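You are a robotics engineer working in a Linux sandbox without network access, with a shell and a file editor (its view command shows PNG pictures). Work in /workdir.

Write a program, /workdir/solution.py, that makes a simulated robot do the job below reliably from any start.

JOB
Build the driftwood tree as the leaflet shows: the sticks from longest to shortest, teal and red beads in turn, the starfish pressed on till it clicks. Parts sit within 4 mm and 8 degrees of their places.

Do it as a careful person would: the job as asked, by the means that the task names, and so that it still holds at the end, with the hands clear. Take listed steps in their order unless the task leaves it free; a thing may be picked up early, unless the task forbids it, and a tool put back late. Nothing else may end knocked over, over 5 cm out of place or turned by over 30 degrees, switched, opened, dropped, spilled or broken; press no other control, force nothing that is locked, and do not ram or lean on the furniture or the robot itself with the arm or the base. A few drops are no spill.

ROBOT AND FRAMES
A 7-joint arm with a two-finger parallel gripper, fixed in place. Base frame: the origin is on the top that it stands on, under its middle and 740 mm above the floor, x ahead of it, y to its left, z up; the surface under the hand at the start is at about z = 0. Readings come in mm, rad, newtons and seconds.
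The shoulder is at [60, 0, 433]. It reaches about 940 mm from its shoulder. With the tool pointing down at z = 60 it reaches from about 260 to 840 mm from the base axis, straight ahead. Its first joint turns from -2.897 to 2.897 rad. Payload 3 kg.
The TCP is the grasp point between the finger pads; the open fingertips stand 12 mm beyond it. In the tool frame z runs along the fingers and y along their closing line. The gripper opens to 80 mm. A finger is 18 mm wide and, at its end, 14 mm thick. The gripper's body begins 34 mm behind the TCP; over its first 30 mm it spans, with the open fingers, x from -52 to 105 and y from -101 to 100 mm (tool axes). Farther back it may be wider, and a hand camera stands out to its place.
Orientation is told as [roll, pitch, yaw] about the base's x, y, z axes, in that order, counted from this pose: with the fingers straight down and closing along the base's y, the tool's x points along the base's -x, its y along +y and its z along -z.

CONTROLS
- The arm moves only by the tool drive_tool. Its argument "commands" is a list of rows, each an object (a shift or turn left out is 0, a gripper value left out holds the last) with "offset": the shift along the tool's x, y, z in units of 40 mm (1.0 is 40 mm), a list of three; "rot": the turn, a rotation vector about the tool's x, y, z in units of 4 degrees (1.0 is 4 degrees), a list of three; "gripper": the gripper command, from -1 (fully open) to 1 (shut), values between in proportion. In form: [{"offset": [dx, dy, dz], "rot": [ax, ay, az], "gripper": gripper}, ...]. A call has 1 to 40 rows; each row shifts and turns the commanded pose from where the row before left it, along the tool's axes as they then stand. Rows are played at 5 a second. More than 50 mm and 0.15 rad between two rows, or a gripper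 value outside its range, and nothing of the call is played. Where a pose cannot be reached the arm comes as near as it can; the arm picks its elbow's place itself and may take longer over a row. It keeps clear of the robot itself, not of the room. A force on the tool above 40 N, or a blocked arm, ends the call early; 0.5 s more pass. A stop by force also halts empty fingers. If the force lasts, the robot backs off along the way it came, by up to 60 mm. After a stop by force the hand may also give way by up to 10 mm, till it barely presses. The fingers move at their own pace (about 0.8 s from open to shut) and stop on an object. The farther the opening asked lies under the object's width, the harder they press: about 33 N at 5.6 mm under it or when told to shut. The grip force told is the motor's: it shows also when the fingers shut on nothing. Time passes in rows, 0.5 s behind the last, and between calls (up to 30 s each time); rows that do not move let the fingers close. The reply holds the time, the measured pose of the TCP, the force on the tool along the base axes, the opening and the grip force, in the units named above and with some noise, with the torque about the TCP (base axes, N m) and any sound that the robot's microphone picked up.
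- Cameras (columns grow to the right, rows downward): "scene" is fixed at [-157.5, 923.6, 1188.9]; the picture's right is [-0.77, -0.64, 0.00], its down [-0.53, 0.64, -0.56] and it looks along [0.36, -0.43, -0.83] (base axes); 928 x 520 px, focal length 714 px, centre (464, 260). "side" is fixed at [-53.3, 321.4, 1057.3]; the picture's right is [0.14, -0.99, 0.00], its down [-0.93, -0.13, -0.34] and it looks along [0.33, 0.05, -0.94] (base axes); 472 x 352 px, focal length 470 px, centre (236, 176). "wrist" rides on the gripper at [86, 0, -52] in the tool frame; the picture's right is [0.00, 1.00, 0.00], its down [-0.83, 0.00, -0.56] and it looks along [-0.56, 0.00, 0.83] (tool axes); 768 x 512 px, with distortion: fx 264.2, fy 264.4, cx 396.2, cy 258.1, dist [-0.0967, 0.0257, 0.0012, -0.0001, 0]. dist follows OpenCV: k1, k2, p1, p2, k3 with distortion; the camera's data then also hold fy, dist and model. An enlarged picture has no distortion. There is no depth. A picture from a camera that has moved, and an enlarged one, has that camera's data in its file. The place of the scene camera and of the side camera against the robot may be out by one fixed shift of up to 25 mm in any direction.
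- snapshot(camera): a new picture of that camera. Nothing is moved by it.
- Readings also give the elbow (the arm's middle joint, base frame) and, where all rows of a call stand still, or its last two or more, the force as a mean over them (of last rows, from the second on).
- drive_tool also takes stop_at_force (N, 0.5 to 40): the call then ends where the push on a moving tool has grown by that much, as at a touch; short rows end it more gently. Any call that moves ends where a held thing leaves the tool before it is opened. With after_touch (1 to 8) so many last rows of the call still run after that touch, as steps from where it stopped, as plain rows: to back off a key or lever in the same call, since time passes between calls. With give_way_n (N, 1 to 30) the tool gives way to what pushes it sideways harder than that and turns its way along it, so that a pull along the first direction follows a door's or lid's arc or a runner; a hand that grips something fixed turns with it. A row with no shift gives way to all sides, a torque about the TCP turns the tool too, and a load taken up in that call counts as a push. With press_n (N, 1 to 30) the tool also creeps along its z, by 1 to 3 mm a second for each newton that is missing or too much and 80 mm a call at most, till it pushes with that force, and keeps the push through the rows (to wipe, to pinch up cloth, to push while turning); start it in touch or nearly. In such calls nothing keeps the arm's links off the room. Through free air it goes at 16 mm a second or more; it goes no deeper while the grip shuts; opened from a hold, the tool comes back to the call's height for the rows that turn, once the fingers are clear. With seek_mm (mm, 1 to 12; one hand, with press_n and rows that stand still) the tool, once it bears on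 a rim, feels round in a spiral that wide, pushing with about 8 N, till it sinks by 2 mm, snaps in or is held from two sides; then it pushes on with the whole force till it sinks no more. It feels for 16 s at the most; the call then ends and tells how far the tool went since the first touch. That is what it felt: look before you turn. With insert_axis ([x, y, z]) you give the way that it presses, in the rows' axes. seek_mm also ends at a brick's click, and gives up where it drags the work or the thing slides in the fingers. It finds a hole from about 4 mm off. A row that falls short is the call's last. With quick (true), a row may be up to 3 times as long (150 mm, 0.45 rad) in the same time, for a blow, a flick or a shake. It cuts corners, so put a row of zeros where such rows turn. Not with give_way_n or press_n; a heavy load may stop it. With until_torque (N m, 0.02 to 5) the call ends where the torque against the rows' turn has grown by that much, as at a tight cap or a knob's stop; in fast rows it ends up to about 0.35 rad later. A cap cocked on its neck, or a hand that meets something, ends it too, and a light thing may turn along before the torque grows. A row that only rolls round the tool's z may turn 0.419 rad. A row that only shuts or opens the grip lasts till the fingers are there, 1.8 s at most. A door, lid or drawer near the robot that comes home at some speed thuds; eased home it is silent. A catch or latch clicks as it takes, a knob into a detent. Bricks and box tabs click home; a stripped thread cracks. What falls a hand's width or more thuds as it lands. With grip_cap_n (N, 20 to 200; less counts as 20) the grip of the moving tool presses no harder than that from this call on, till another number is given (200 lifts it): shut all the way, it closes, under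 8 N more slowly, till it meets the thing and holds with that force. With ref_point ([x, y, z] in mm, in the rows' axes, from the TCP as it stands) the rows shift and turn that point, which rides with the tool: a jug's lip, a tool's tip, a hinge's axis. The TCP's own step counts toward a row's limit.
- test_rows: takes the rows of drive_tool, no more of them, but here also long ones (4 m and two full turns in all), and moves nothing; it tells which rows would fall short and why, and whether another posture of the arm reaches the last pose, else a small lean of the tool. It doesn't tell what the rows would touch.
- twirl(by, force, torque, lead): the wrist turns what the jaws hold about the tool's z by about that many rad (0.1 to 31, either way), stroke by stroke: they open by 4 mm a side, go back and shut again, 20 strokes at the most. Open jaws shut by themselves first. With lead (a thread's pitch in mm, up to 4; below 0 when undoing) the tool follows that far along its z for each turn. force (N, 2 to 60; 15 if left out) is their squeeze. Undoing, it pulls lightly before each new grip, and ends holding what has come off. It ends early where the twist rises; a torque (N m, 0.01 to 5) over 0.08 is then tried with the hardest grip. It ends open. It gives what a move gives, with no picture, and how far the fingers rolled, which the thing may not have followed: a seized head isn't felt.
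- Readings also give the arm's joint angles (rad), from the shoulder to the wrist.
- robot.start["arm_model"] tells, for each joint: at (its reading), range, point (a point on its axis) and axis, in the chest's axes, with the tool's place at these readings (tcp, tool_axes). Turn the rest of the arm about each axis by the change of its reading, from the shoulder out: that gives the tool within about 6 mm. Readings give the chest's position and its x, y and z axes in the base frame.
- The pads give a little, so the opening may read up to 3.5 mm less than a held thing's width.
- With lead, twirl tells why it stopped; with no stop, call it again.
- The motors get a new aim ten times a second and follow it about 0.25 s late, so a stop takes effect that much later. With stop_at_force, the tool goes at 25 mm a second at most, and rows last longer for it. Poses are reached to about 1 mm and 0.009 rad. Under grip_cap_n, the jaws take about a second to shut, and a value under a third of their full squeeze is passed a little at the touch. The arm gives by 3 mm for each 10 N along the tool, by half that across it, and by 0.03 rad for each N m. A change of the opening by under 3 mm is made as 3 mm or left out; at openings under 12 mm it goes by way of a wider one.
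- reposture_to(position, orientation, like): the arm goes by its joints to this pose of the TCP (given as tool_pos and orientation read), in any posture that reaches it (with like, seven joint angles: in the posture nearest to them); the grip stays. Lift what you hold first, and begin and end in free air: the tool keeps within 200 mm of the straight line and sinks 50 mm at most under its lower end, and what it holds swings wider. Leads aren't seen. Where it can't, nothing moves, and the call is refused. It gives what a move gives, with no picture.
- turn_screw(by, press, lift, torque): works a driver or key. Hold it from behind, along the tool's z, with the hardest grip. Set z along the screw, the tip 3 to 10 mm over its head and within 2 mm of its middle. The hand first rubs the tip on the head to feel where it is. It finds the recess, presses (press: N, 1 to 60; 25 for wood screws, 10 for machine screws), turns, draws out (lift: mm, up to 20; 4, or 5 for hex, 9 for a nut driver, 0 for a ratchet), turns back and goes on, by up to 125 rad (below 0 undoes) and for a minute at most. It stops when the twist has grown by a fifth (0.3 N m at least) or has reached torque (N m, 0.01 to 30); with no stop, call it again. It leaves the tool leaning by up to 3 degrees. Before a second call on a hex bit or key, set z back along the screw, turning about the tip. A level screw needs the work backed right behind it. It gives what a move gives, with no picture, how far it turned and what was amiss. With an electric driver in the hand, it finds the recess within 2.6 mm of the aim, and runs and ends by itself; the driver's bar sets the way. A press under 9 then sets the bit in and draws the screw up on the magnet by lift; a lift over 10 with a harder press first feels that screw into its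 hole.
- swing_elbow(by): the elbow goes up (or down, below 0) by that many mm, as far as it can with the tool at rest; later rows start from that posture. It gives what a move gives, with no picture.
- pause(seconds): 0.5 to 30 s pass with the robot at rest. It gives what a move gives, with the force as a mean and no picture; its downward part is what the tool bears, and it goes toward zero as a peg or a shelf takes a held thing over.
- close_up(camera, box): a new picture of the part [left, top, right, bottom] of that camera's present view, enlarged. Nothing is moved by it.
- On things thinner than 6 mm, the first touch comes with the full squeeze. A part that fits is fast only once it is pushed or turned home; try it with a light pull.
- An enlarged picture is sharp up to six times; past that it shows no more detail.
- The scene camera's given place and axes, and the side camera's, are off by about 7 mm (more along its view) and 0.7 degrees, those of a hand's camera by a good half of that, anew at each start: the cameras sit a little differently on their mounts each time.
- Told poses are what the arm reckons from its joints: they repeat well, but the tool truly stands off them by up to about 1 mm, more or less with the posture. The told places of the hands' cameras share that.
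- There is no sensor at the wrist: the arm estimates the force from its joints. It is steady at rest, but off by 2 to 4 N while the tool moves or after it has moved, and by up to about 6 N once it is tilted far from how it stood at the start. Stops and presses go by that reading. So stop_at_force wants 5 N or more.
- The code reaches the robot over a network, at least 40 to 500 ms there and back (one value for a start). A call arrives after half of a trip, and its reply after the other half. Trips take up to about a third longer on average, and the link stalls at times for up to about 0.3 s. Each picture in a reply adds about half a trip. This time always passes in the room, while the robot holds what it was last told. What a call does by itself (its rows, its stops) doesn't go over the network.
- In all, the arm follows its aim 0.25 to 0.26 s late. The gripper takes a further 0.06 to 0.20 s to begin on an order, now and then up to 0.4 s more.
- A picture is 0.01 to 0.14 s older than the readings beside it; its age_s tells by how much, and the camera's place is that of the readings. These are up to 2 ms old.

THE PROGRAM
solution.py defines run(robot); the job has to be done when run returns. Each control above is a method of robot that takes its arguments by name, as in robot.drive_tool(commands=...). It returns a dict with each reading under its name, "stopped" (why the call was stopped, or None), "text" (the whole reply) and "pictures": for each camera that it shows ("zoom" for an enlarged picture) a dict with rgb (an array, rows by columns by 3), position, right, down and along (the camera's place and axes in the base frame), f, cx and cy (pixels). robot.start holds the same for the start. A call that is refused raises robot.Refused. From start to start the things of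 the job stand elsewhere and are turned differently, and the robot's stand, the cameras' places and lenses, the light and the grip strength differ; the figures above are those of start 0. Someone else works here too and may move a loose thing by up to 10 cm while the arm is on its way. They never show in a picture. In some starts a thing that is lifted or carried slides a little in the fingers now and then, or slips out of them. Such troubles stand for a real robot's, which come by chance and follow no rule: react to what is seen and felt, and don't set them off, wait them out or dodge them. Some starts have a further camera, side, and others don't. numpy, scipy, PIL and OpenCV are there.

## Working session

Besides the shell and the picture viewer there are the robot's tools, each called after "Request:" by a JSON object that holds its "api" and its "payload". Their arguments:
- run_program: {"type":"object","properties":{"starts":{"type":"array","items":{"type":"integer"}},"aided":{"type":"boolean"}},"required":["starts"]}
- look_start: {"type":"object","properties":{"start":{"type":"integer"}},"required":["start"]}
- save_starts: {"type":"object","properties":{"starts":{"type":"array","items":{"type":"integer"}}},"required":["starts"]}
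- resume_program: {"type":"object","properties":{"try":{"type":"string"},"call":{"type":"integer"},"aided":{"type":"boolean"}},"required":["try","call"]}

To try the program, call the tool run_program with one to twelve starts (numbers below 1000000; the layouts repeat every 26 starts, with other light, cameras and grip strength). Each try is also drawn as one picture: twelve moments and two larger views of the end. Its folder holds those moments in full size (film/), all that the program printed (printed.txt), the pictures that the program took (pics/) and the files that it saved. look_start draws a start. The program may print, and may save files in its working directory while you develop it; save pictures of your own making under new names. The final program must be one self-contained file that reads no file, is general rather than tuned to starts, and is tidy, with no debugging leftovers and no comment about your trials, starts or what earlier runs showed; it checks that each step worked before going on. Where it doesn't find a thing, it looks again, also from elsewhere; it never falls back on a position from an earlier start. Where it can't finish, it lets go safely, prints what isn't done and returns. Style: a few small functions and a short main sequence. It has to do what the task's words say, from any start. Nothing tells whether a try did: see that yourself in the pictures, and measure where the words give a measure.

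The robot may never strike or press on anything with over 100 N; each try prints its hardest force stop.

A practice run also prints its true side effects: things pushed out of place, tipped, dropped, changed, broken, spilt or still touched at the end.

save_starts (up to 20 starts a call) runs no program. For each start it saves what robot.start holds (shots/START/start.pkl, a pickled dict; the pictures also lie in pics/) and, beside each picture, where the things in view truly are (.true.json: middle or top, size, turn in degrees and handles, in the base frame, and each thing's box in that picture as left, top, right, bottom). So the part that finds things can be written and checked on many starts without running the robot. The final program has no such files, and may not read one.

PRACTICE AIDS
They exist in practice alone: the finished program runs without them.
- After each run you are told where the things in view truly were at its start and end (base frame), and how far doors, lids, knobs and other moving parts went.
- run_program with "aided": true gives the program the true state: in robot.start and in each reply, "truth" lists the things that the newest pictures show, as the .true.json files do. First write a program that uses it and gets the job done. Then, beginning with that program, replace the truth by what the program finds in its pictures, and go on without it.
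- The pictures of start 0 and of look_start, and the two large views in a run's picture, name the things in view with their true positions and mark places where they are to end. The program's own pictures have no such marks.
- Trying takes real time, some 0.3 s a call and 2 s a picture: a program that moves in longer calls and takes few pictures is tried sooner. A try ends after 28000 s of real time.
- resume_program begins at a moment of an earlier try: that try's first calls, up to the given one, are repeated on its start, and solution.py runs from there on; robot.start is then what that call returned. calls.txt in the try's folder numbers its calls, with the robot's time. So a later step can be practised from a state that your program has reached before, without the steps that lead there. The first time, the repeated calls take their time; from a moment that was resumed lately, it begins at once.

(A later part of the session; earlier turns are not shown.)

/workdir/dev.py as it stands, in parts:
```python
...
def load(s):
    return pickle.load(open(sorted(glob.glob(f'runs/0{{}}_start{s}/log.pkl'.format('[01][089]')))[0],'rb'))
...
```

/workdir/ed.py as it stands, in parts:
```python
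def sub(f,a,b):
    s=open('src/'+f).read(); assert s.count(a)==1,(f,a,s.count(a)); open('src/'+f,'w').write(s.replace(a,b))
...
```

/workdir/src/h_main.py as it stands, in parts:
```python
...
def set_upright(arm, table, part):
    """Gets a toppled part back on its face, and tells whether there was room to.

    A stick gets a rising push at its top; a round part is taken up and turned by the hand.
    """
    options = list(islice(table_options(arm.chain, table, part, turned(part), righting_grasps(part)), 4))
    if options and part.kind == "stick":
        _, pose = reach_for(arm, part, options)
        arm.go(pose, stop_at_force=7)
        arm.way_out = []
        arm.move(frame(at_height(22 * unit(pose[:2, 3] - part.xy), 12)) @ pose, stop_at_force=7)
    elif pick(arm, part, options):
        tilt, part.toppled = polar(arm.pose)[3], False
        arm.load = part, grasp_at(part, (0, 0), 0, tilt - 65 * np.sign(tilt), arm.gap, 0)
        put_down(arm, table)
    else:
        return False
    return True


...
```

```bash
cd /workdir && python3 - <<'E'
from ed import *
sub('h_main.py',''' 12)) @ pose, stop_at_force=7)
    elif pick''',''' 12)) @ pose, stop_at_force=7)
        part.toppled = False
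    elif pick''')
E
sh build.sh && cp solution.py solution_clean_v11.py && cp -r src src_v11 && python3 -c "import solution" && grep -n "def set_upright" -A22 solution.py
```

```text
1334:def set_upright(arm, table, part):
1335-    """Gets a toppled part back on its face, and tells whether there was room to.
1336-
1337-    A stick gets a rising push at its top; a round part is taken up and turned by the hand.
1338-    """
1339-    options = list(islice(table_options(arm.chain, table, part, turned(part), righting_grasps(part)), 4))
1340-    if options and part.kind == "stick":
1341-        _, pose = reach_for(arm, part, options)
1342-        arm.go(pose, stop_at_force=7)
1343-        arm.way_out = []
1344-        arm.move(frame(at_height(22 * unit(pose[:2, 3] - part.xy), 12)) @ pose, stop_at_force=7)
1345-        part.toppled = False
1346-    elif pick(arm, part, options):
1347-        tilt, part.toppled = polar(arm.pose)[3], False
1348-        arm.load = part, grasp_at(part, (0, 0), 0, tilt - 65 * np.sign(tilt), arm.gap, 0)
1349-        put_down(arm, table)
1350-    else:
1351-        return False
1352-    return True
1353-
1354-
1355-def enter(arm, table, yaw):
1356-    """Feels the held part's hole onto the rod's tip; gives the grasp that did it."""
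```

Request:
{"api": "run_program", "payload": {"starts": [234,236,240,242,244,247,251,253,255,257]}}

```text
start 234: the program ran to its end; ended at 1254 s after 714 calls; force stops 0; side effects: none; picture: runs/050_start234/film.png
truly, at the start (base frame, mm): stone tree stand middle [310.0, 330.0, 137.0], turned -90.0 degrees; trunk piece middle [200.0, 174.0, 14.0], turned 134.0 degrees; driftwood stick middle [225.0, 441.0, 8.0], turned 6.0 degrees; teal bead middle [482.0, 114.0, 7.0], turned 163.0 degrees; driftwood stick middle [221.0, 90.0, 8.0], turned 2.0 degrees; red bead middle [386.0, 72.0, 7.0], turned 54.0 degrees; driftwood stick middle [386.0, 585.0, 8.0], turned -103.0 degrees; teal bead middle [78.0, 322.0, 7.0], turned -129.0 degrees; driftwood stick middle [424.0, 357.0, 8.0], turned 91.0 degrees; red bead middle [444.0, 169.0, 7.0], turned -34.0 degrees; driftwood stick middle [287.0, -14.0, 8.0], turned 8.0 degrees; teal bead middle [282.0, 161.0, 7.0], turned -1.0 degrees; driftwood stick middle [217.0, 636.0, 8.0], turned -60.0 degrees; red bead middle [190.0, 341.0, 7.0], turned -151.0 degrees; driftwood stick middle [484.0, -38.0, 8.0], turned -74.0 degrees; teal bead middle [375.0, 158.0, 7.0], turned 121.0 degrees
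truly, at the end (base frame, mm): stone tree stand middle [310.0, 330.0, 137.0], turned -90.0 degrees; trunk piece middle [310.0, 330.0, 49.0], turned 167.0 degrees; driftwood stick middle [310.0, 330.0, 70.0], turned -119.0 degrees; teal bead middle [310.0, 331.0, 251.0], turned -54.0 degrees; driftwood stick middle [309.0, 330.0, 98.0], turned 84.0 degrees; red bead middle [311.0, 330.0, 223.0], turned 95.0 degrees; driftwood stick middle [310.0, 330.0, 126.0], turned 40.0 degrees; teal bead middle [311.0, 330.0, 195.0], turned -157.0 degrees; driftwood stick middle [310.0, 329.0, 154.0], turned 74.0 degrees; red bead middle [310.0, 329.0, 168.0], turned -9.0 degrees; driftwood stick middle [310.0, 329.0, 182.0], turned 38.0 degrees; teal bead middle [310.0, 330.0, 84.0], turned 82.0 degrees; driftwood stick middle [310.0, 330.0, 209.0], turned -102.0 degrees; red bead middle [311.0, 329.0, 112.0], turned 149.0 degrees; driftwood stick middle [310.0, 330.0, 237.0], turned 54.0 degrees; teal bead middle [311.0, 330.0, 140.0], turned -143.0 degrees
The tree is built.

start 236: the program ran to its end; ended at 1092 s after 646 calls; force stops 1, the hardest at 40 N; side effects: none; picture: runs/050_start236/film.png
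truly, at the start (base frame, mm): stone tree stand middle [297.0, 302.0, 137.0], turned -89.0 degrees; trunk piece middle [319.0, 161.0, 14.0], turned -121.0 degrees; driftwood stick middle [330.0, 470.0, 8.0], turned 4.0 degrees; teal bead middle [429.0, 245.0, 7.0], turned -120.0 degrees; driftwood stick middle [249.0, 20.0, 8.0], turned 2.0 degrees; red bead middle [124.0, 440.0, 7.0], turned -18.0 degrees; driftwood stick middle [254.0, 672.0, 8.0], turned -22.0 degrees; teal bead middle [449.0, 53.0, 7.0], turned -140.0 degrees; driftwood stick middle [320.0, 405.0, 8.0], turned 2.0 degrees; red bead middle [341.0, 69.0, 7.0], turned -42.0 degrees; driftwood stick middle [393.0, -54.0, 8.0], turned -25.0 degrees; teal bead middle [376.0, 193.0, 7.0], turned 62.0 degrees; driftwood stick middle [324.0, 551.0, 8.0], turned 25.0 degrees; red bead middle [173.0, 282.0, 7.0], turned -73.0 degrees; driftwood stick middle [397.0, -221.0, 8.0], turned -55.0 degrees; teal bead middle [124.0, 312.0, 7.0], turned 133.0 degrees
truly, at the end (base frame, mm): stone tree stand middle [297.0, 302.0, 137.0], turned -89.0 degrees; trunk piece middle [297.0, 302.0, 49.0], turned -51.0 degrees; driftwood stick middle [298.0, 301.0, 70.0], turned 25.0 degrees; teal bead middle [297.0, 301.0, 140.0], turned -59.0 degrees; driftwood stick middle [298.0, 302.0, 98.0], turned 48.0 degrees; red bead middle [297.0, 300.0, 168.0], turned -39.0 degrees; driftwood stick middle [297.0, 301.0, 126.0], turned 5.0 degrees; teal bead middle [298.0, 302.0, 251.0], turned 5.0 degrees; driftwood stick middle [296.0, 301.0, 154.0], turned 38.0 degrees; red bead middle [298.0, 301.0, 223.0], turned -3.0 degrees; driftwood stick middle [297.0, 301.0, 182.0], turned 2.0 degrees; teal bead middle [297.0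, 301.0, 84.0], turned -146.0 degrees; driftwood stick middle [298.0, 301.0, 209.0], turned 42.0 degrees; red bead middle [298.0, 301.0, 112.0], turned -146.0 degrees; driftwood stick middle [298.0, 301.0, 237.0], turned 18.0 degrees; teal bead middle [298.0, 301.0, 195.0], turned 80.0 degrees
The tree is built.

start 240: the program ran to its end; ended at 1187 s after 737 calls; force stops 0; side effects: none; picture: runs/050_start240/film.png
truly, at the start (base frame, mm): stone tree stand middle [354.0, -327.0, 137.0], turned 116.0 degrees; trunk piece middle [461.0, -516.0, 14.0], turned -146.0 degrees; driftwood stick middle [281.0, -199.0, 8.0], turned 2.0 degrees; teal bead middle [189.0, -360.0, 7.0], turned -142.0 degrees; driftwood stick middle [552.0, -646.0, 8.0], turned -69.0 degrees; red bead middle [209.0, -263.0, 7.0], turned -144.0 degrees; driftwood stick middle [435.0, -45.0, 8.0], turned -97.0 degrees; teal bead middle [255.0, -480.0, 7.0], turned -130.0 degrees; driftwood stick middle [200.0, -94.0, 8.0], turned 140.0 degrees; red bead middle [154.0, -722.0, 7.0], turned 171.0 degrees; driftwood stick middle [244.0, -620.0, 8.0], turned -60.0 degrees; teal bead middle [143.0, -289.0, 7.0], turned -108.0 degrees; driftwood stick middle [317.0, 39.0, 8.0], turned 10.0 degrees; red bead middle [403.0, -549.0, 7.0], turned 70.0 degrees; driftwood stick middle [353.0, -652.0, 8.0], turned -17.0 degrees; teal bead middle [363.0, -120.0, 7.0], turned 54.0 degrees
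truly, at the end (base frame, mm): stone tree stand middle [354.0, -327.0, 137.0], turned 116.0 degrees; trunk piece middle [355.0, -328.0, 49.0], turned -37.0 degrees; driftwood stick middle [355.0, -328.0, 70.0], turned 35.0 degrees; teal bead middle [353.0, -327.0, 84.0], turned -31.0 degrees; driftwood stick middle [354.0, -327.0, 98.0], turned 61.0 degrees; red bead middle [354.0, -327.0, 112.0], turned -137.0 degrees; driftwood stick middle [353.0, -328.0, 126.0], turned -163.0 degrees; teal bead middle [354.0, -327.0, 251.0], turned -123.0 degrees; driftwood stick middle [354.0, -328.0, 154.0], turned 50.0 degrees; red bead middle [354.0, -327.0, 168.0], turned -64.0 degrees; driftwood stick middle [353.0, -327.0, 182.0], turned 14.0 degrees; teal bead middle [353.0, -327.0, 195.0], turned -57.0 degrees; driftwood stick middle [354.0, -327.0, 209.0], turned -127.0 degrees; red bead middle [353.0, -327.0, 223.0], turned 147.0 degrees; driftwood stick middle [354.0, -326.0, 237.0], turned 30.0 degrees; teal bead middle [354.0, -327.0, 140.0], turned -30.0 degrees
Trying again: the trunk is not where it was seen.
Trying again: the teal has slipped.
Trying again: the red has slipped.
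The tree is built.

start 242: the program ran to its end; ended at 1258 s after 691 calls; force stops 0; side effects: none; picture: runs/050_start242/film.png
truly, at the start (base frame, mm): stone tree stand middle [460.0, 27.0, 137.0], turned -137.0 degrees; trunk piece middle [314.0, -65.0, 14.0], turned 119.0 degrees; driftwood stick middle [568.0, 163.0, 8.0], turned -51.0 degrees; teal bead middle [425.0, 141.0, 7.0], turned -176.0 degrees; driftwood stick middle [331.0, -317.0, 8.0], turned -141.0 degrees; red bead middle [241.0, 8.0, 7.0], turned -8.0 degrees; driftwood stick middle [707.0, 269.0, 8.0], turned 122.0 degrees; teal bead middle [388.0, 210.0, 7.0], turned 155.0 degrees; driftwood stick middle [553.0, 89.0, 8.0], turned -42.0 degrees; red bead middle [299.0, 61.0, 7.0], turned -18.0 degrees; driftwood stick middle [268.0, -264.0, 8.0], turned 29.0 degrees; teal bead middle [236.0, -190.0, 7.0], turned 22.0 degrees; driftwood stick middle [598.0, 243.0, 8.0], turned 133.0 degrees; red bead middle [367.0, 106.0, 7.0], turned 173.0 degrees; driftwood stick middle [53.0, -232.0, 8.0], turned -72.0 degrees; teal bead middle [423.0, -338.0, 7.0], turned 64.0 degrees
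truly, at the end (base frame, mm): stone tree stand middle [460.0, 27.0, 137.0], turned -137.0 degrees; trunk piece middle [460.0, 27.0, 49.0], turned 119.0 degrees; driftwood stick middle [460.0, 25.0, 70.0], turned 157.0 degrees; teal bead middle [461.0, 27.0, 84.0], turned 145.0 degrees; driftwood stick middle [460.0, 26.0, 98.0], turned -1.0 degrees; red bead middle [459.0, 26.0, 223.0], turned 15.0 degrees; driftwood stick middle [460.0, 27.0, 126.0], turned -43.0 degrees; teal bead middle [461.0, 26.0, 140.0], turned 131.0 degrees; driftwood stick middle [459.0, 26.0, 154.0], turned -10.0 degrees; red bead middle [460.0, 27.0, 168.0], turned -132.0 degrees; driftwood stick middle [460.0, 27.0, 182.0], turned -45.0 degrees; teal bead middle [459.0, 26.0, 195.0], turned 73.0 degrees; driftwood stick middle [460.0, 26.0, 209.0], turned 174.0 degrees; red bead middle [460.0, 26.0, 112.0], turned 88.0 degrees; driftwood stick middle [459.0, 27.0, 237.0], turned -30.0 degrees; teal bead middle [460.0, 26.0, 251.0], turned 166.0 degrees
Trying again: the stick is not where it was seen.
Trying again: the arm was stopped: stopped in row 4: the held thing left the tool; the commanded pose is now the measured one.
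The tree is built.

start 244: the program ran to its end; ended at 1334 s after 782 calls; force stops 0; side effects: none; picture: runs/050_start244/film.png
truly, at the start (base frame, mm): stone tree stand middle [310.0, -287.0, 137.0], turned 178.0 degrees; trunk piece middle [314.0, -461.0, 14.0], turned 142.0 degrees; driftwood stick middle [520.0, -321.0, 8.0], turned -87.0 degrees; teal bead middle [423.0, -160.0, 7.0], turned 172.0 degrees; driftwood stick middle [80.0, -432.0, 8.0], turned 79.0 degrees; red bead middle [381.0, -426.0, 7.0], turned 25.0 degrees; driftwood stick middle [680.0, -397.0, 8.0], turned -113.0 degrees; teal bead middle [202.0, -299.0, 7.0], turned 81.0 degrees; driftwood stick middle [444.0, -319.0, 8.0], turned -103.0 degrees; red bead middle [260.0, -414.0, 7.0], turned -109.0 degrees; driftwood stick middle [-39.0, -503.0, 8.0], turned -99.0 degrees; teal bead middle [348.0, -177.0, 7.0], turned -3.0 degrees; driftwood stick middle [581.0, -184.0, 8.0], turned -91.0 degrees; red bead middle [200.0, -355.0, 7.0], turned -120.0 degrees; driftwood stick middle [-95.0, -310.0, 8.0], turned 152.0 degrees; teal bead middle [111.0, -197.0, 7.0], turned 81.0 degrees
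truly, at the end (base frame, mm): stone tree stand middle [310.0, -287.0, 137.0], turned 178.0 degrees; trunk piece middle [310.0, -286.0, 49.0], turned 169.0 degrees; driftwood stick middle [309.0, -286.0, 70.0], turned -47.0 degrees; teal bead middle [309.0, -287.0, 195.0], turned 129.0 degrees; driftwood stick middle [310.0, -286.0, 98.0], turned 156.0 degrees; red bead middle [310.0, -287.0, 112.0], turned 66.0 degrees; driftwood stick middle [309.0, -286.0, 126.0], turned 113.0 degrees; teal bead middle [311.0, -287.0, 84.0], turned -176.0 degrees; driftwood stick middle [310.0, -286.0, 154.0], turned 146.0 degrees; red bead middle [310.0, -287.0, 223.0], turned -68.0 degrees; driftwood stick middle [309.0, -287.0, 182.0], turned -70.0 degrees; teal bead middle [310.0, -287.0, 140.0], turned -95.0 degrees; driftwood stick middle [310.0, -287.0, 209.0], turned -30.0 degrees; red bead middle [310.0, -288.0, 168.0], turned -116.0 degrees; driftwood stick middle [310.0, -287.0, 237.0], turned -53.0 degrees; teal bead middle [310.0, -287.0, 251.0], turned 154.0 degrees
Trying again: the arm was stopped: stopped in row 4: the held thing left the tool; the commanded pose is now the measured one.
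Trying again: the arm was stopped: stopped in row 5: the held thing left the tool; the commanded pose is now the measured one.
Trying again: the arm was stopped: stopped in row 8: the held thing left the tool; the commanded pose is now the measured one.
The tree is built.

start 247: the program ran to its end; ended at 4445 s after 1901 calls; force stops 0; side effects: none; picture: runs/050_start247/film.png
truly, at the start (base frame, mm): stone tree stand middle [497.0, 67.0, 137.0], turned -136.0 degrees; trunk piece middle [553.0, -100.0, 14.0], turned 156.0 degrees; driftwood stick middle [438.0, 165.0, 8.0], turned 48.0 degrees; teal bead middle [613.0, 29.0, 7.0], turned -131.0 degrees; driftwood stick middle [255.0, -53.0, 8.0], turned 46.0 degrees; red bead middle [397.0, -175.0, 7.0], turned -111.0 degrees; driftwood stick middle [738.0, 312.0, 8.0], turned 130.0 degrees; teal bead middle [359.0, -32.0, 7.0], turned -53.0 degrees; driftwood stick middle [618.0, 161.0, 8.0], turned -33.0 degrees; red bead middle [278.0, 163.0, 7.0], turned 129.0 degrees; driftwood stick middle [407.0, -329.0, 8.0], turned 103.0 degrees; teal bead middle [673.0, 45.0, 7.0], turned -61.0 degrees; driftwood stick middle [709.0, 206.0, 8.0], turned -73.0 degrees; red bead middle [415.0, -67.0, 7.0], turned 72.0 degrees; driftwood stick middle [96.0, -158.0, 8.0], turned 140.0 degrees; teal bead middle [489.0, -268.0, 7.0], turned -42.0 degrees
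truly, at the end (base frame, mm): stone tree stand middle [497.0, 67.0, 137.0], turned -136.0 degrees; trunk piece middle [498.0, 66.0, 49.0], turned -168.0 degrees; driftwood stick middle [497.0, 67.0, 70.0], turned 73.0 degrees; teal bead middle [497.0, 66.0, 195.0], turned 152.0 degrees; driftwood stick middle [496.0, 66.0, 98.0], turned 96.0 degrees; red bead middle [496.0, 67.0, 223.0], turned -69.0 degrees; driftwood stick middle [497.0, 66.0, 126.0], turned 53.0 degrees; teal bead middle [497.0, 67.0, 84.0], turned 64.0 degrees; driftwood stick middle [497.0, 67.0, 154.0], turned 86.0 degrees; red bead middle [497.0, 68.0, 168.0], turned 112.0 degrees; driftwood stick middle [497.0, 68.0, 182.0], turned -130.0 degrees; teal bead middle [496.0, 67.0, 140.0], turned 28.0 degrees; driftwood stick middle [497.0, 67.0, 209.0], turned -91.0 degrees; red bead middle [497.0, 67.0, 112.0], turned -154.0 degrees; driftwood stick middle [497.0, 68.0, 237.0], turned -115.0 degrees; teal bead middle [511.0, -236.0, 7.0], turned -78.0 degrees
Trying again: the arm was stopped: stopped in row 16: the held thing left the tool; the commanded pose is now the measured one.
Trying again: the hand cannot get at the teal.
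Trying again: the arm was stopped: stopped in row 4: the held thing left the tool; the commanded pose is now the measured one.
Trying again: the hand cannot get at the teal.
Trying again: the hand cannot get at the teal.
Trying again: the hand cannot get at the teal.
Trying again: the hand cannot get at the teal.
Trying again: the hand cannot get at the teal.
Trying again: the hand cannot get at the teal.
Trying again: the hand cannot get at the teal.
Trying again: the hand cannot get at the teal.
Trying again: the hand cannot get at the teal.
Trying again: the hand cannot get at the teal.
Trying again: the hand cannot get at the teal.
Trying again: the hand cannot get at the teal.
Trying again: the hand cannot get at the teal.
Trying again: the hand cannot get at the teal.
Trying again: the hand cannot get at the teal.
Trying again: the hand cannot get at the teal.
Trying again: the hand cannot get at the teal.
Trying again: the hand cannot get at the teal.
Trying again: the hand cannot get at the teal.
Trying again: the hand cannot get at the teal.
Trying again: the hand cannot get at the teal.
Trying again: the hand cannot get at the teal.
Trying again: the hand cannot get at the teal.
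Trying again: the hand cannot get at the teal.
Trying again: the hand cannot get at the teal.
Trying again: the hand cannot get at the teal.
Trying again: the hand cannot get at the teal.
Trying again: the hand cannot get at the teal.
Trying again: the hand cannot get at the teal.
Trying again: the hand cannot get at the teal.
Trying again: the hand cannot get at the teal.
Trying again: the hand cannot get at the teal.
Trying again: the hand cannot get at the teal.
Trying again: the hand cannot get at the teal.
Trying again: the hand cannot get at the teal.
Trying again: the hand cannot get at the teal.
Trying again: the hand cannot get at the teal.
Trying again: the hand cannot get at the teal.
Trying again: the hand cannot get at the teal.
Trying again: the hand cannot get at the teal.
Trying again: the hand cannot get at the teal.
Trying again: the hand cannot get at the teal.
Not done: teal, star, the starfish's click

start 251: the program ran to its end; ended at 1392 s after 671 calls; force stops 0; side effects: none; picture: runs/050_start251/film.png
truly, at the start (base frame, mm): stone tree stand middle [326.0, 390.0, 137.0], turned -85.0 degrees; trunk piece middle [283.0, 126.0, 14.0], turned 65.0 degrees; driftwood stick middle [251.0, 549.0, 8.0], turned 0.0 degrees; teal bead middle [346.0, 189.0, 7.0], turned 62.0 degrees; driftwood stick middle [205.0, 389.0, 8.0], turned -92.0 degrees; red bead middle [286.0, 68.0, 7.0], turned -156.0 degrees; driftwood stick middle [202.0, 736.0, 8.0], turned -3.0 degrees; teal bead middle [167.0, -14.0, 7.0], turned -144.0 degrees; driftwood stick middle [179.0, 615.0, 8.0], turned -13.0 degrees; red bead middle [338.0, 79.0, 7.0], turned -167.0 degrees; driftwood stick middle [471.0, 96.0, 8.0], turned 176.0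 degrees; teal bead middle [339.0, 286.0, 7.0], turned 78.0 degrees; driftwood stick middle [422.0, 677.0, 8.0], turned -161.0 degrees; red bead middle [450.0, 266.0, 7.0], turned 74.0 degrees; driftwood stick middle [435.0, 184.0, 8.0], turned -61.0 degrees; teal bead middle [235.0, 180.0, 7.0], turned 154.0 degrees
truly, at the end (base frame, mm): stone tree stand middle [326.0, 390.0, 137.0], turned -85.0 degrees; trunk piece middle [327.0, 391.0, 49.0], turned 55.0 degrees; driftwood stick middle [327.0, 390.0, 70.0], turned -143.0 degrees; teal bead middle [326.0, 391.0, 251.0], turned 135.0 degrees; driftwood stick middle [327.0, 390.0, 98.0], turned -120.0 degrees; red bead middle [327.0, 390.0, 223.0], turned -104.0 degrees; driftwood stick middle [326.0, 389.0, 126.0], turned -163.0 degrees; teal bead middle [327.0, 391.0, 195.0], turned -74.0 degrees; driftwood stick middle [326.0, 390.0, 154.0], turned -130.0 degrees; red bead middle [327.0, 390.0, 168.0], turned -71.0 degrees; driftwood stick middle [326.0, 389.0, 182.0], turned 14.0 degrees; teal bead middle [326.0, 390.0, 84.0], turned -156.0 degrees; driftwood stick middle [327.0, 390.0, 209.0], turned 54.0 degrees; red bead middle [326.0, 390.0, 112.0], turned 1.0 degrees; driftwood stick middle [326.0, 390.0, 237.0], turned -150.0 degrees; teal bead middle [327.0, 390.0, 140.0], turned -110.0 degrees
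Trying again: the teal is not where it was seen.
The tree is built.

start 253: the program ran to its end; ended at 1083 s after 617 calls; force stops 0; side effects: none; picture: runs/050_start253/film.png
truly, at the start (base frame, mm): stone tree stand middle [91.0, 416.0, 137.0], turned -4.0 degrees; trunk piece middle [427.0, 557.0, 14.0], turned -114.0 degrees; driftwood stick middle [222.0, 573.0, 8.0], turned -3.0 degrees; teal bead middle [405.0, 250.0, 7.0], turned 74.0 degrees; driftwood stick middle [229.0, 135.0, 8.0], turned 2.0 degrees; red bead middle [419.0, 308.0, 7.0], turned 99.0 degrees; driftwood stick middle [217.0, 662.0, 8.0], turned -2.0 degrees; teal bead middle [369.0, 313.0, 7.0], turned -87.0 degrees; driftwood stick middle [252.0, 347.0, 8.0], turned 121.0 degrees; red bead middle [268.0, 471.0, 7.0], turned -155.0 degrees; driftwood stick middle [290.0, 57.0, 8.0], turned 8.0 degrees; teal bead middle [259.0, 215.0, 7.0], turned -171.0 degrees; driftwood stick middle [212.0, 767.0, 8.0], turned 57.0 degrees; red bead middle [93.0, 252.0, 7.0], turned -47.0 degrees; driftwood stick middle [288.0, -61.0, 8.0], turned 23.0 degrees; teal bead middle [484.0, 91.0, 7.0], turned 169.0 degrees
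truly, at the end (base frame, mm): stone tree stand middle [91.0, 416.0, 137.0], turned -4.0 degrees; trunk piece middle [92.0, 416.0, 49.0], turned -152.0 degrees; driftwood stick middle [93.0, 416.0, 70.0], turned 37.0 degrees; teal bead middle [92.0, 417.0, 195.0], turned 50.0 degrees; driftwood stick middle [92.0, 416.0, 98.0], turned 61.0 degrees; red bead middle [91.0, 417.0, 168.0], turned 164.0 degrees; driftwood stick middle [92.0, 416.0, 126.0], turned -164.0 degrees; teal bead middle [92.0, 416.0, 140.0], turned 31.0 degrees; driftwood stick middle [91.0, 417.0, 154.0], turned -130.0 degrees; red bead middle [92.0, 417.0, 112.0], turned -107.0 degrees; driftwood stick middle [91.0, 417.0, 182.0], turned 14.0 degrees; teal bead middle [91.0, 416.0, 84.0], turned -106.0 degrees; driftwood stick middle [91.0, 416.0, 209.0], turned -126.0 degrees; red bead middle [92.0, 416.0, 223.0], turned -19.0 degrees; driftwood stick middle [91.0, 417.0, 237.0], turned 30.0 degrees; teal bead middle [92.0, 417.0, 251.0], turned -108.0 degrees
The tree is built.

start 255: the program ran to its end; ended at 1199 s after 691 calls; force stops 0; side effects: none; picture: runs/050_start255/film.png
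truly, at the start (base frame, mm): stone tree stand middle [331.0, 300.0, 137.0], turned -92.0 degrees; trunk piece middle [447.0, 357.0, 14.0], turned 116.0 degrees; driftwood stick middle [313.0, 474.0, 8.0], turned -1.0 degrees; teal bead middle [315.0, -132.0, 7.0], turned -174.0 degrees; driftwood stick middle [246.0, 31.0, 8.0], turned -4.0 degrees; red bead middle [196.0, 108.0, 7.0], turned -116.0 degrees; driftwood stick middle [393.0, 675.0, 8.0], turned -159.0 degrees; teal bead middle [175.0, 248.0, 7.0], turned -158.0 degrees; driftwood stick middle [301.0, 404.0, 8.0], turned 0.0 degrees; red bead middle [314.0, 90.0, 7.0], turned -20.0 degrees; driftwood stick middle [218.0, -116.0, 8.0], turned -72.0 degrees; teal bead middle [529.0, 129.0, 7.0], turned -56.0 degrees; driftwood stick middle [336.0, 556.0, 8.0], turned 3.0 degrees; red bead middle [318.0, -61.0, 7.0], turned -117.0 degrees; driftwood stick middle [423.0, 5.0, 8.0], turned -11.0 degrees; teal bead middle [444.0, 76.0, 7.0], turned -166.0 degrees
truly, at the end (base frame, mm): stone tree stand middle [331.0, 300.0, 137.0], turned -92.0 degrees; trunk piece middle [331.0, 300.0, 49.0], turned 138.0 degrees; driftwood stick middle [332.0, 301.0, 70.0], turned 37.0 degrees; teal bead middle [330.0, 300.0, 195.0], turned -109.0 degrees; driftwood stick middle [331.0, 299.0, 98.0], turned 60.0 degrees; red bead middle [331.0, 301.0, 168.0], turned -66.0 degrees; driftwood stick middle [331.0, 300.0, 126.0], turned 17.0 degrees; teal bead middle [331.0, 300.0, 251.0], turned -170.0 degrees; driftwood stick middle [331.0, 301.0, 154.0], turned -130.0 degrees; red bead middle [332.0, 300.0, 112.0], turned 11.0 degrees; driftwood stick middle [332.0, 299.0, 182.0], turned 13.0 degrees; teal bead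 middle [331.0, 300.0, 140.0], turned 58.0 degrees; driftwood stick middle [332.0, 300.0, 209.0], turned 53.0 degrees; red bead middle [332.0, 299.0, 223.0], turned -74.0 degrees; driftwood stick middle [331.0, 300.0, 237.0], turned 31.0 degrees; teal bead middle [332.0, 300.0, 84.0], turned -79.0 degrees
The tree is built.

start 257: the program ran to its end; ended at 1387 s after 698 calls; force stops 0; side effects: none; picture: runs/050_start257/film.png
truly, at the start (base frame, mm): stone tree stand middle [263.0, 372.0, 137.0], turned 8.0 degrees; trunk piece middle [553.0, 146.0, 14.0], turned -168.0 degrees; driftwood stick middle [229.0, 587.0, 8.0], turned 6.0 degrees; teal bead middle [414.0, 300.0, 7.0], turned 76.0 degrees; driftwood stick middle [256.0, 133.0, 8.0], turned 7.0 degrees; red bead middle [406.0, 156.0, 7.0], turned 74.0 degrees; driftwood stick middle [359.0, 670.0, 8.0], turned 4.0 degrees; teal bead middle [140.0, 372.0, 7.0], turned 134.0 degrees; driftwood stick middle [317.0, 507.0, 8.0], turned -9.0 degrees; red bead middle [416.0, 77.0, 7.0], turned -48.0 degrees; driftwood stick middle [312.0, -80.0, 8.0], turned 10.0 degrees; teal bead middle [488.0, 142.0, 7.0], turned -86.0 degrees; driftwood stick middle [92.0, 746.0, 8.0], turned 34.0 degrees; red bead middle [118.0, 257.0, 7.0], turned 49.0 degrees; driftwood stick middle [293.0, 240.0, 8.0], turned 136.0 degrees; teal bead middle [379.0, 421.0, 7.0], turned 132.0 degrees
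truly, at the end (base frame, mm): stone tree stand middle [263.0, 372.0, 137.0], turned 8.0 degrees; trunk piece middle [263.0, 372.0, 49.0], turned -61.0 degrees; driftwood stick middle [262.0, 371.0, 70.0], turned 122.0 degrees; teal bead middle [263.0, 372.0, 251.0], turned -31.0 degrees; driftwood stick middle [263.0, 371.0, 98.0], turned 144.0 degrees; red bead middle [263.0, 373.0, 168.0], turned 125.0 degrees; driftwood stick middle [263.0, 372.0, 126.0], turned -79.0 degrees; teal bead middle [263.0, 372.0, 84.0], turned 38.0 degrees; driftwood stick middle [262.0, 373.0, 154.0], turned 134.0 degrees; red bead middle [263.0, 372.0, 223.0], turned 12.0 degrees; driftwood stick middle [262.0, 372.0, 182.0], turned 98.0 degrees; teal bead middle [263.0, 372.0, 195.0], turned 35.0 degrees; driftwood stick middle [262.0, 373.0, 209.0], turned -42.0 degrees; red bead middle [262.0, 371.0, 112.0], turned 19.0 degrees; driftwood stick middle [264.0, 372.0, 237.0], turned -65.0 degrees; teal bead middle [263.0, 372.0, 140.0], turned 175.0 degrees
The tree is built.
```

```bash
cd /workdir && cmp solution.py solution_clean_v11.py && cmp solution.py runs/050_start234/solution.py && echo same && python3 - <<'E'
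from PIL import Image, ImageDraw
import glob, json, numpy as np
S={234:(310,330),236:(297,302),240:(354,-327),242:(460,27),244:(310,-287),247:(497,67),251:(326,390),253:(91,416),255:(331,300),257:(263,372)}
out=Image.new('RGB',(400*5,460*2))
for k,(s,xy) in enumerate(S.items()):
    im=Image.open(sorted(glob.glob(f'runs/050_start{s}/film/*.png'))[-1]).convert('RGB')
    j=json.load(open(f'runs/050_start{s}/pics/000_scene.json'))
    p=np.array([*xy,190])-j['position']
    sc=im.size[0]/928
    u=(j['cx']+j['f']*p@j['right']/(p@j['along']))*sc; v=(j['cy']+j['f']*p@j['down']/(p@j['along']))*sc
    c=im.crop((int(u-100*sc),int(v-115*sc),int(u+100*sc),int(v+115*sc))).resize((400,460),Image.LANCZOS)
    ImageDraw.Draw(c).text((4,4),str(s),fill='yellow')
    out.paste(c,(400*(k%5),460*(k//5)))
out.save('view/ends050.png')
Y={234:[-119,84,40,74,38,-102,54],236:[25,48,5,38,2,42,18],240:[35,61,-163,50,14,-127,30],242:[157,-1,-43,-10,-45,174,-30],244:[-47,156,113,146,-70,-30,-53],251:[-143,-120,-163,-130,14,54,-150],253:[37,61,-164,-130,14,-126,30],255:[37,60,17,-130,13,53,31],257:[122,144,-79,134,98,-42,-65]}
F=np.array([0,23,-20,13,-23,17,-7])
for s,y in Y.items(): print(s,(np.array(y)-y[0]-F+90)%180-90)
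Z=sorted(glob.glob('runs/050_start247/pics/*zoom.png'),key=lambda f:int(f.split('/')[-1].split('_')[0]))
print(len(Z))
Z=Z[-100::5]
out=Image.new('RGB',(300*5,200*4))
for k,z in enumerate(Z):
    c=Image.open(z).convert('RGB').resize((300,200))
    ImageDraw.Draw(c).text((4,4),z.split('/')[-1][:5],fill='yellow')
    out.paste(c,(300*(k%5),200*(k//5)))
out.save('view/z247.png')
E
```

```text
same
234 [ 0  0 -1  0  0  0  0]
236 [0 0 0 0 0 0 0]
240 [0 3 2 2 2 1 2]
242 [ 0 -1  0  0  1  0  0]
244 [0 0 0 0 0 0 1]
251 [0 0 0 0 0 0 0]
253 [ 0  1 -1  0  0  0  0]
255 [ 0  0  0  0 -1 -1  1]
257 [ 0 -1 -1 -1 -1 -1  0]
138
```

View /workdir/view/ends050.png

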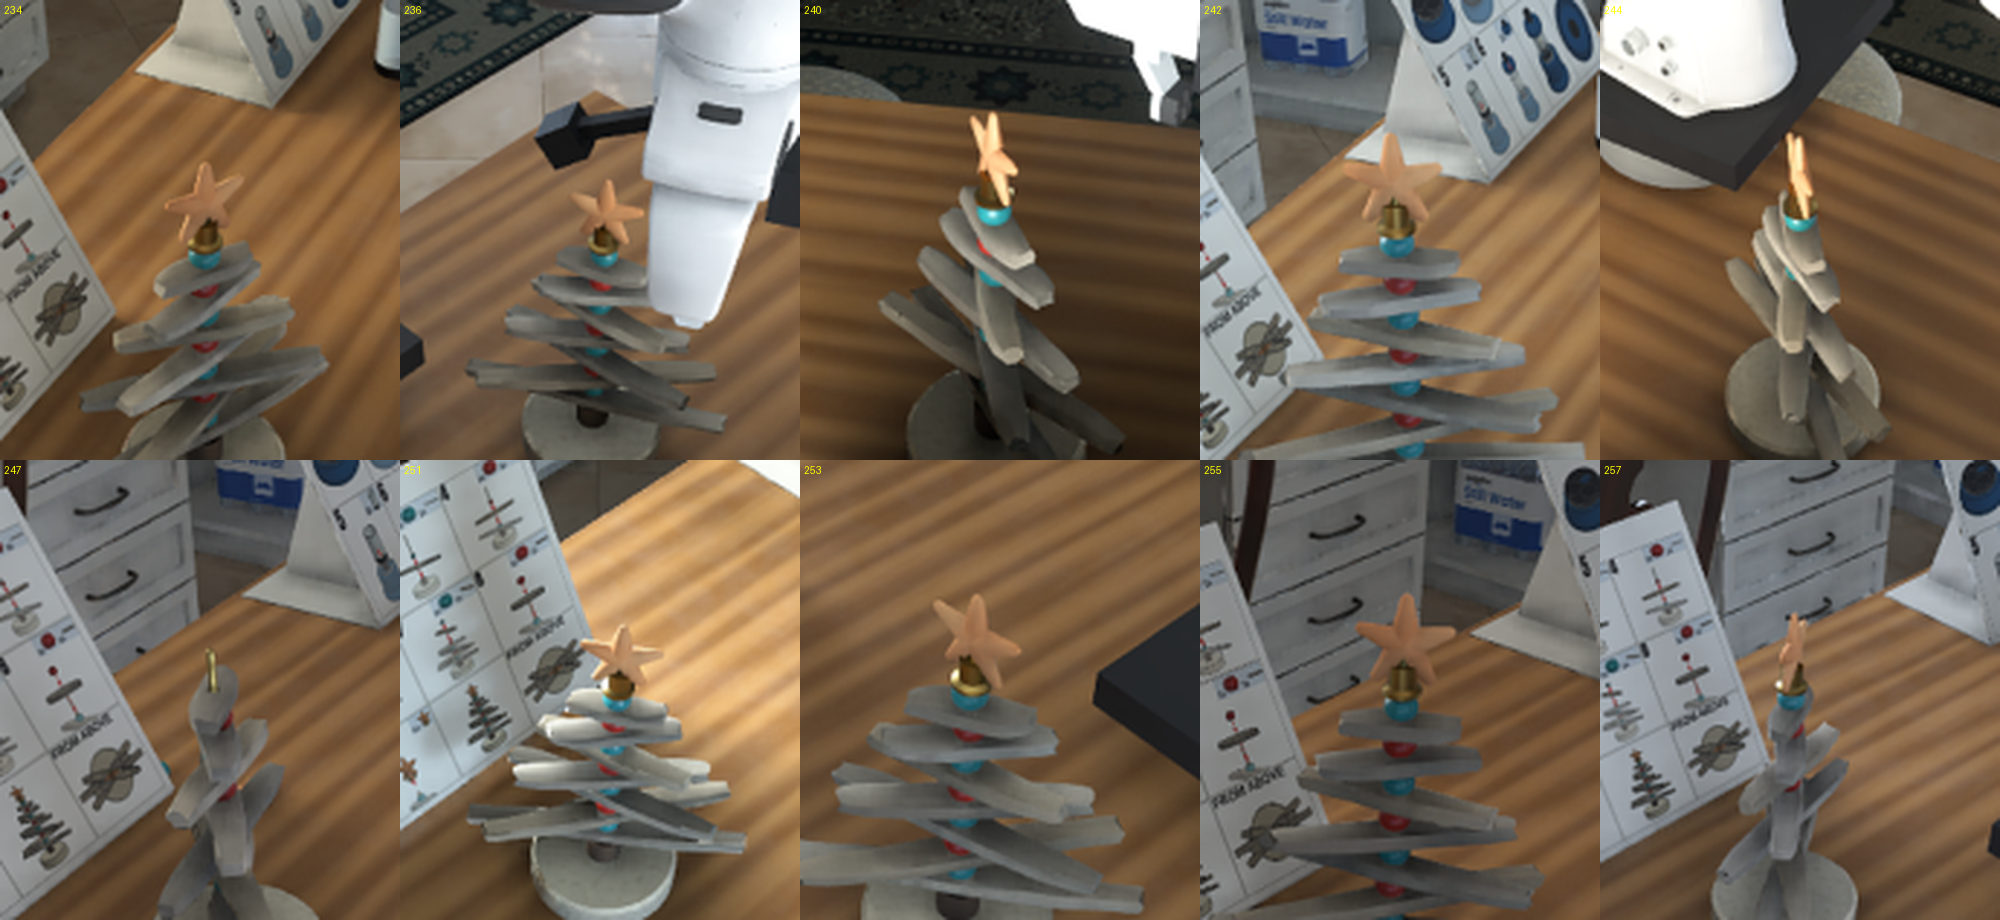

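View /workdir/runs/050_start247/film.png

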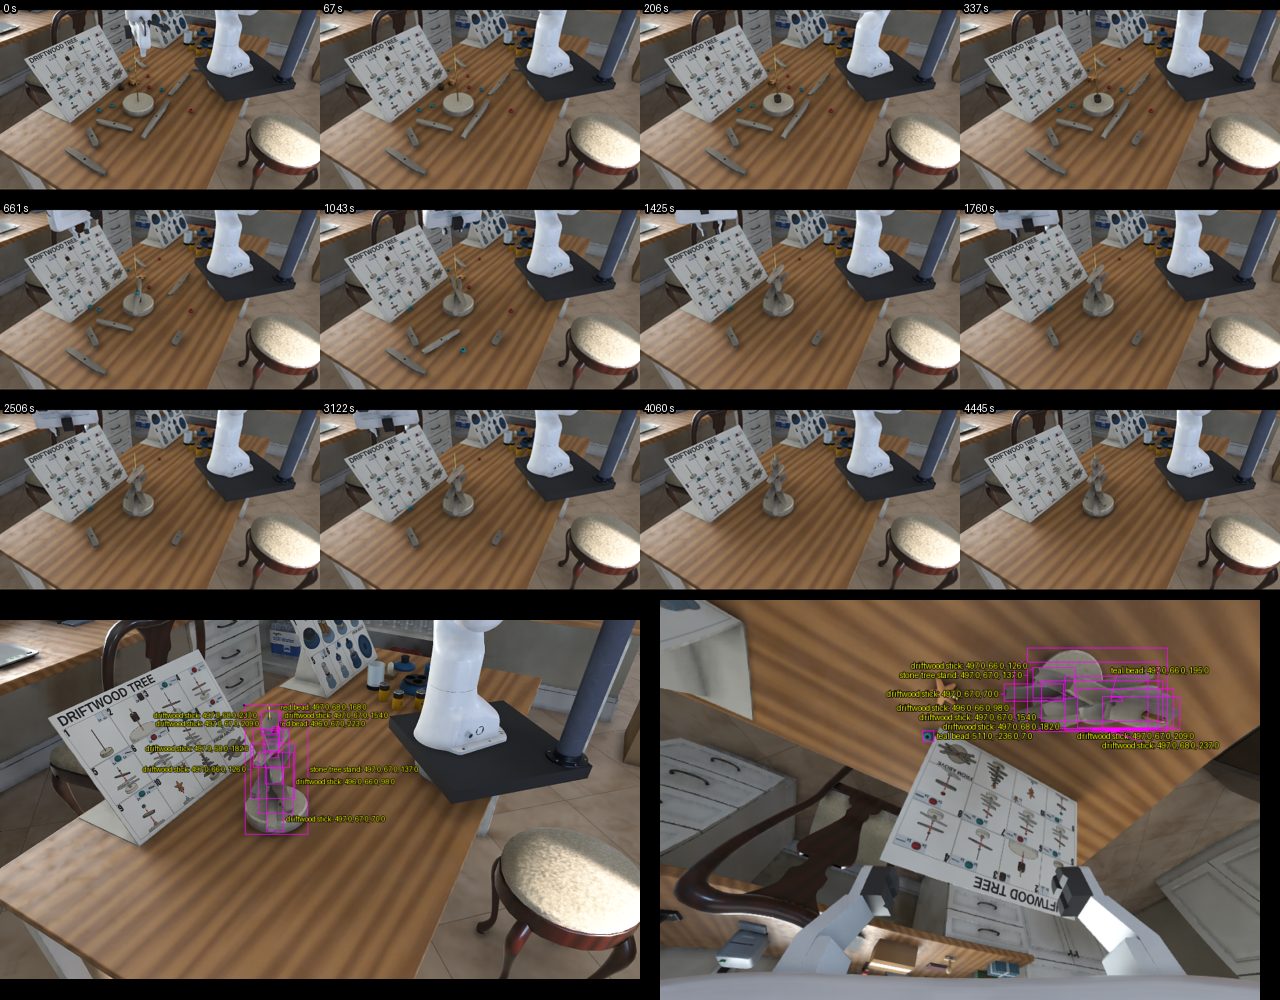

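View /workdir/view/z247.png

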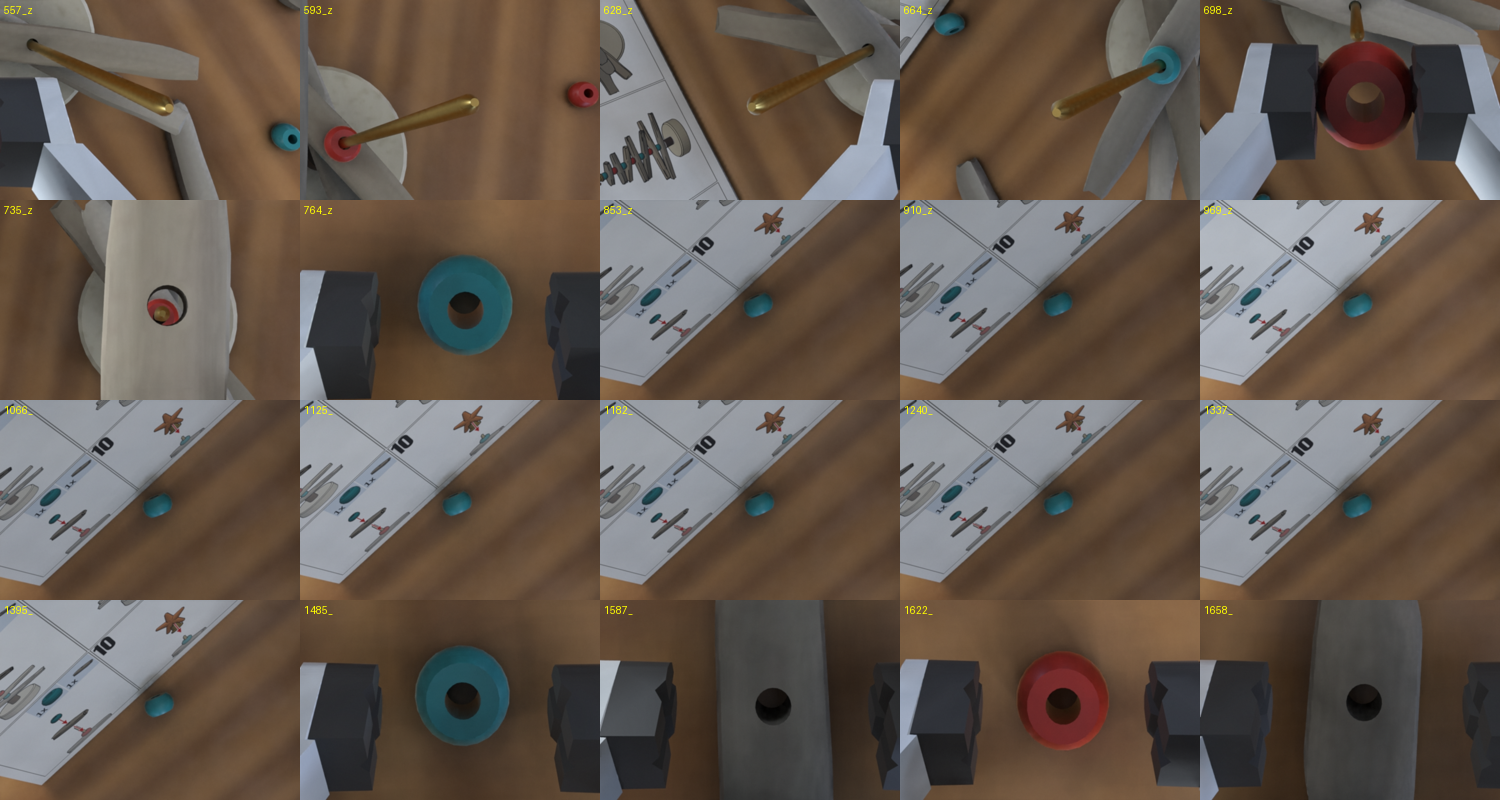

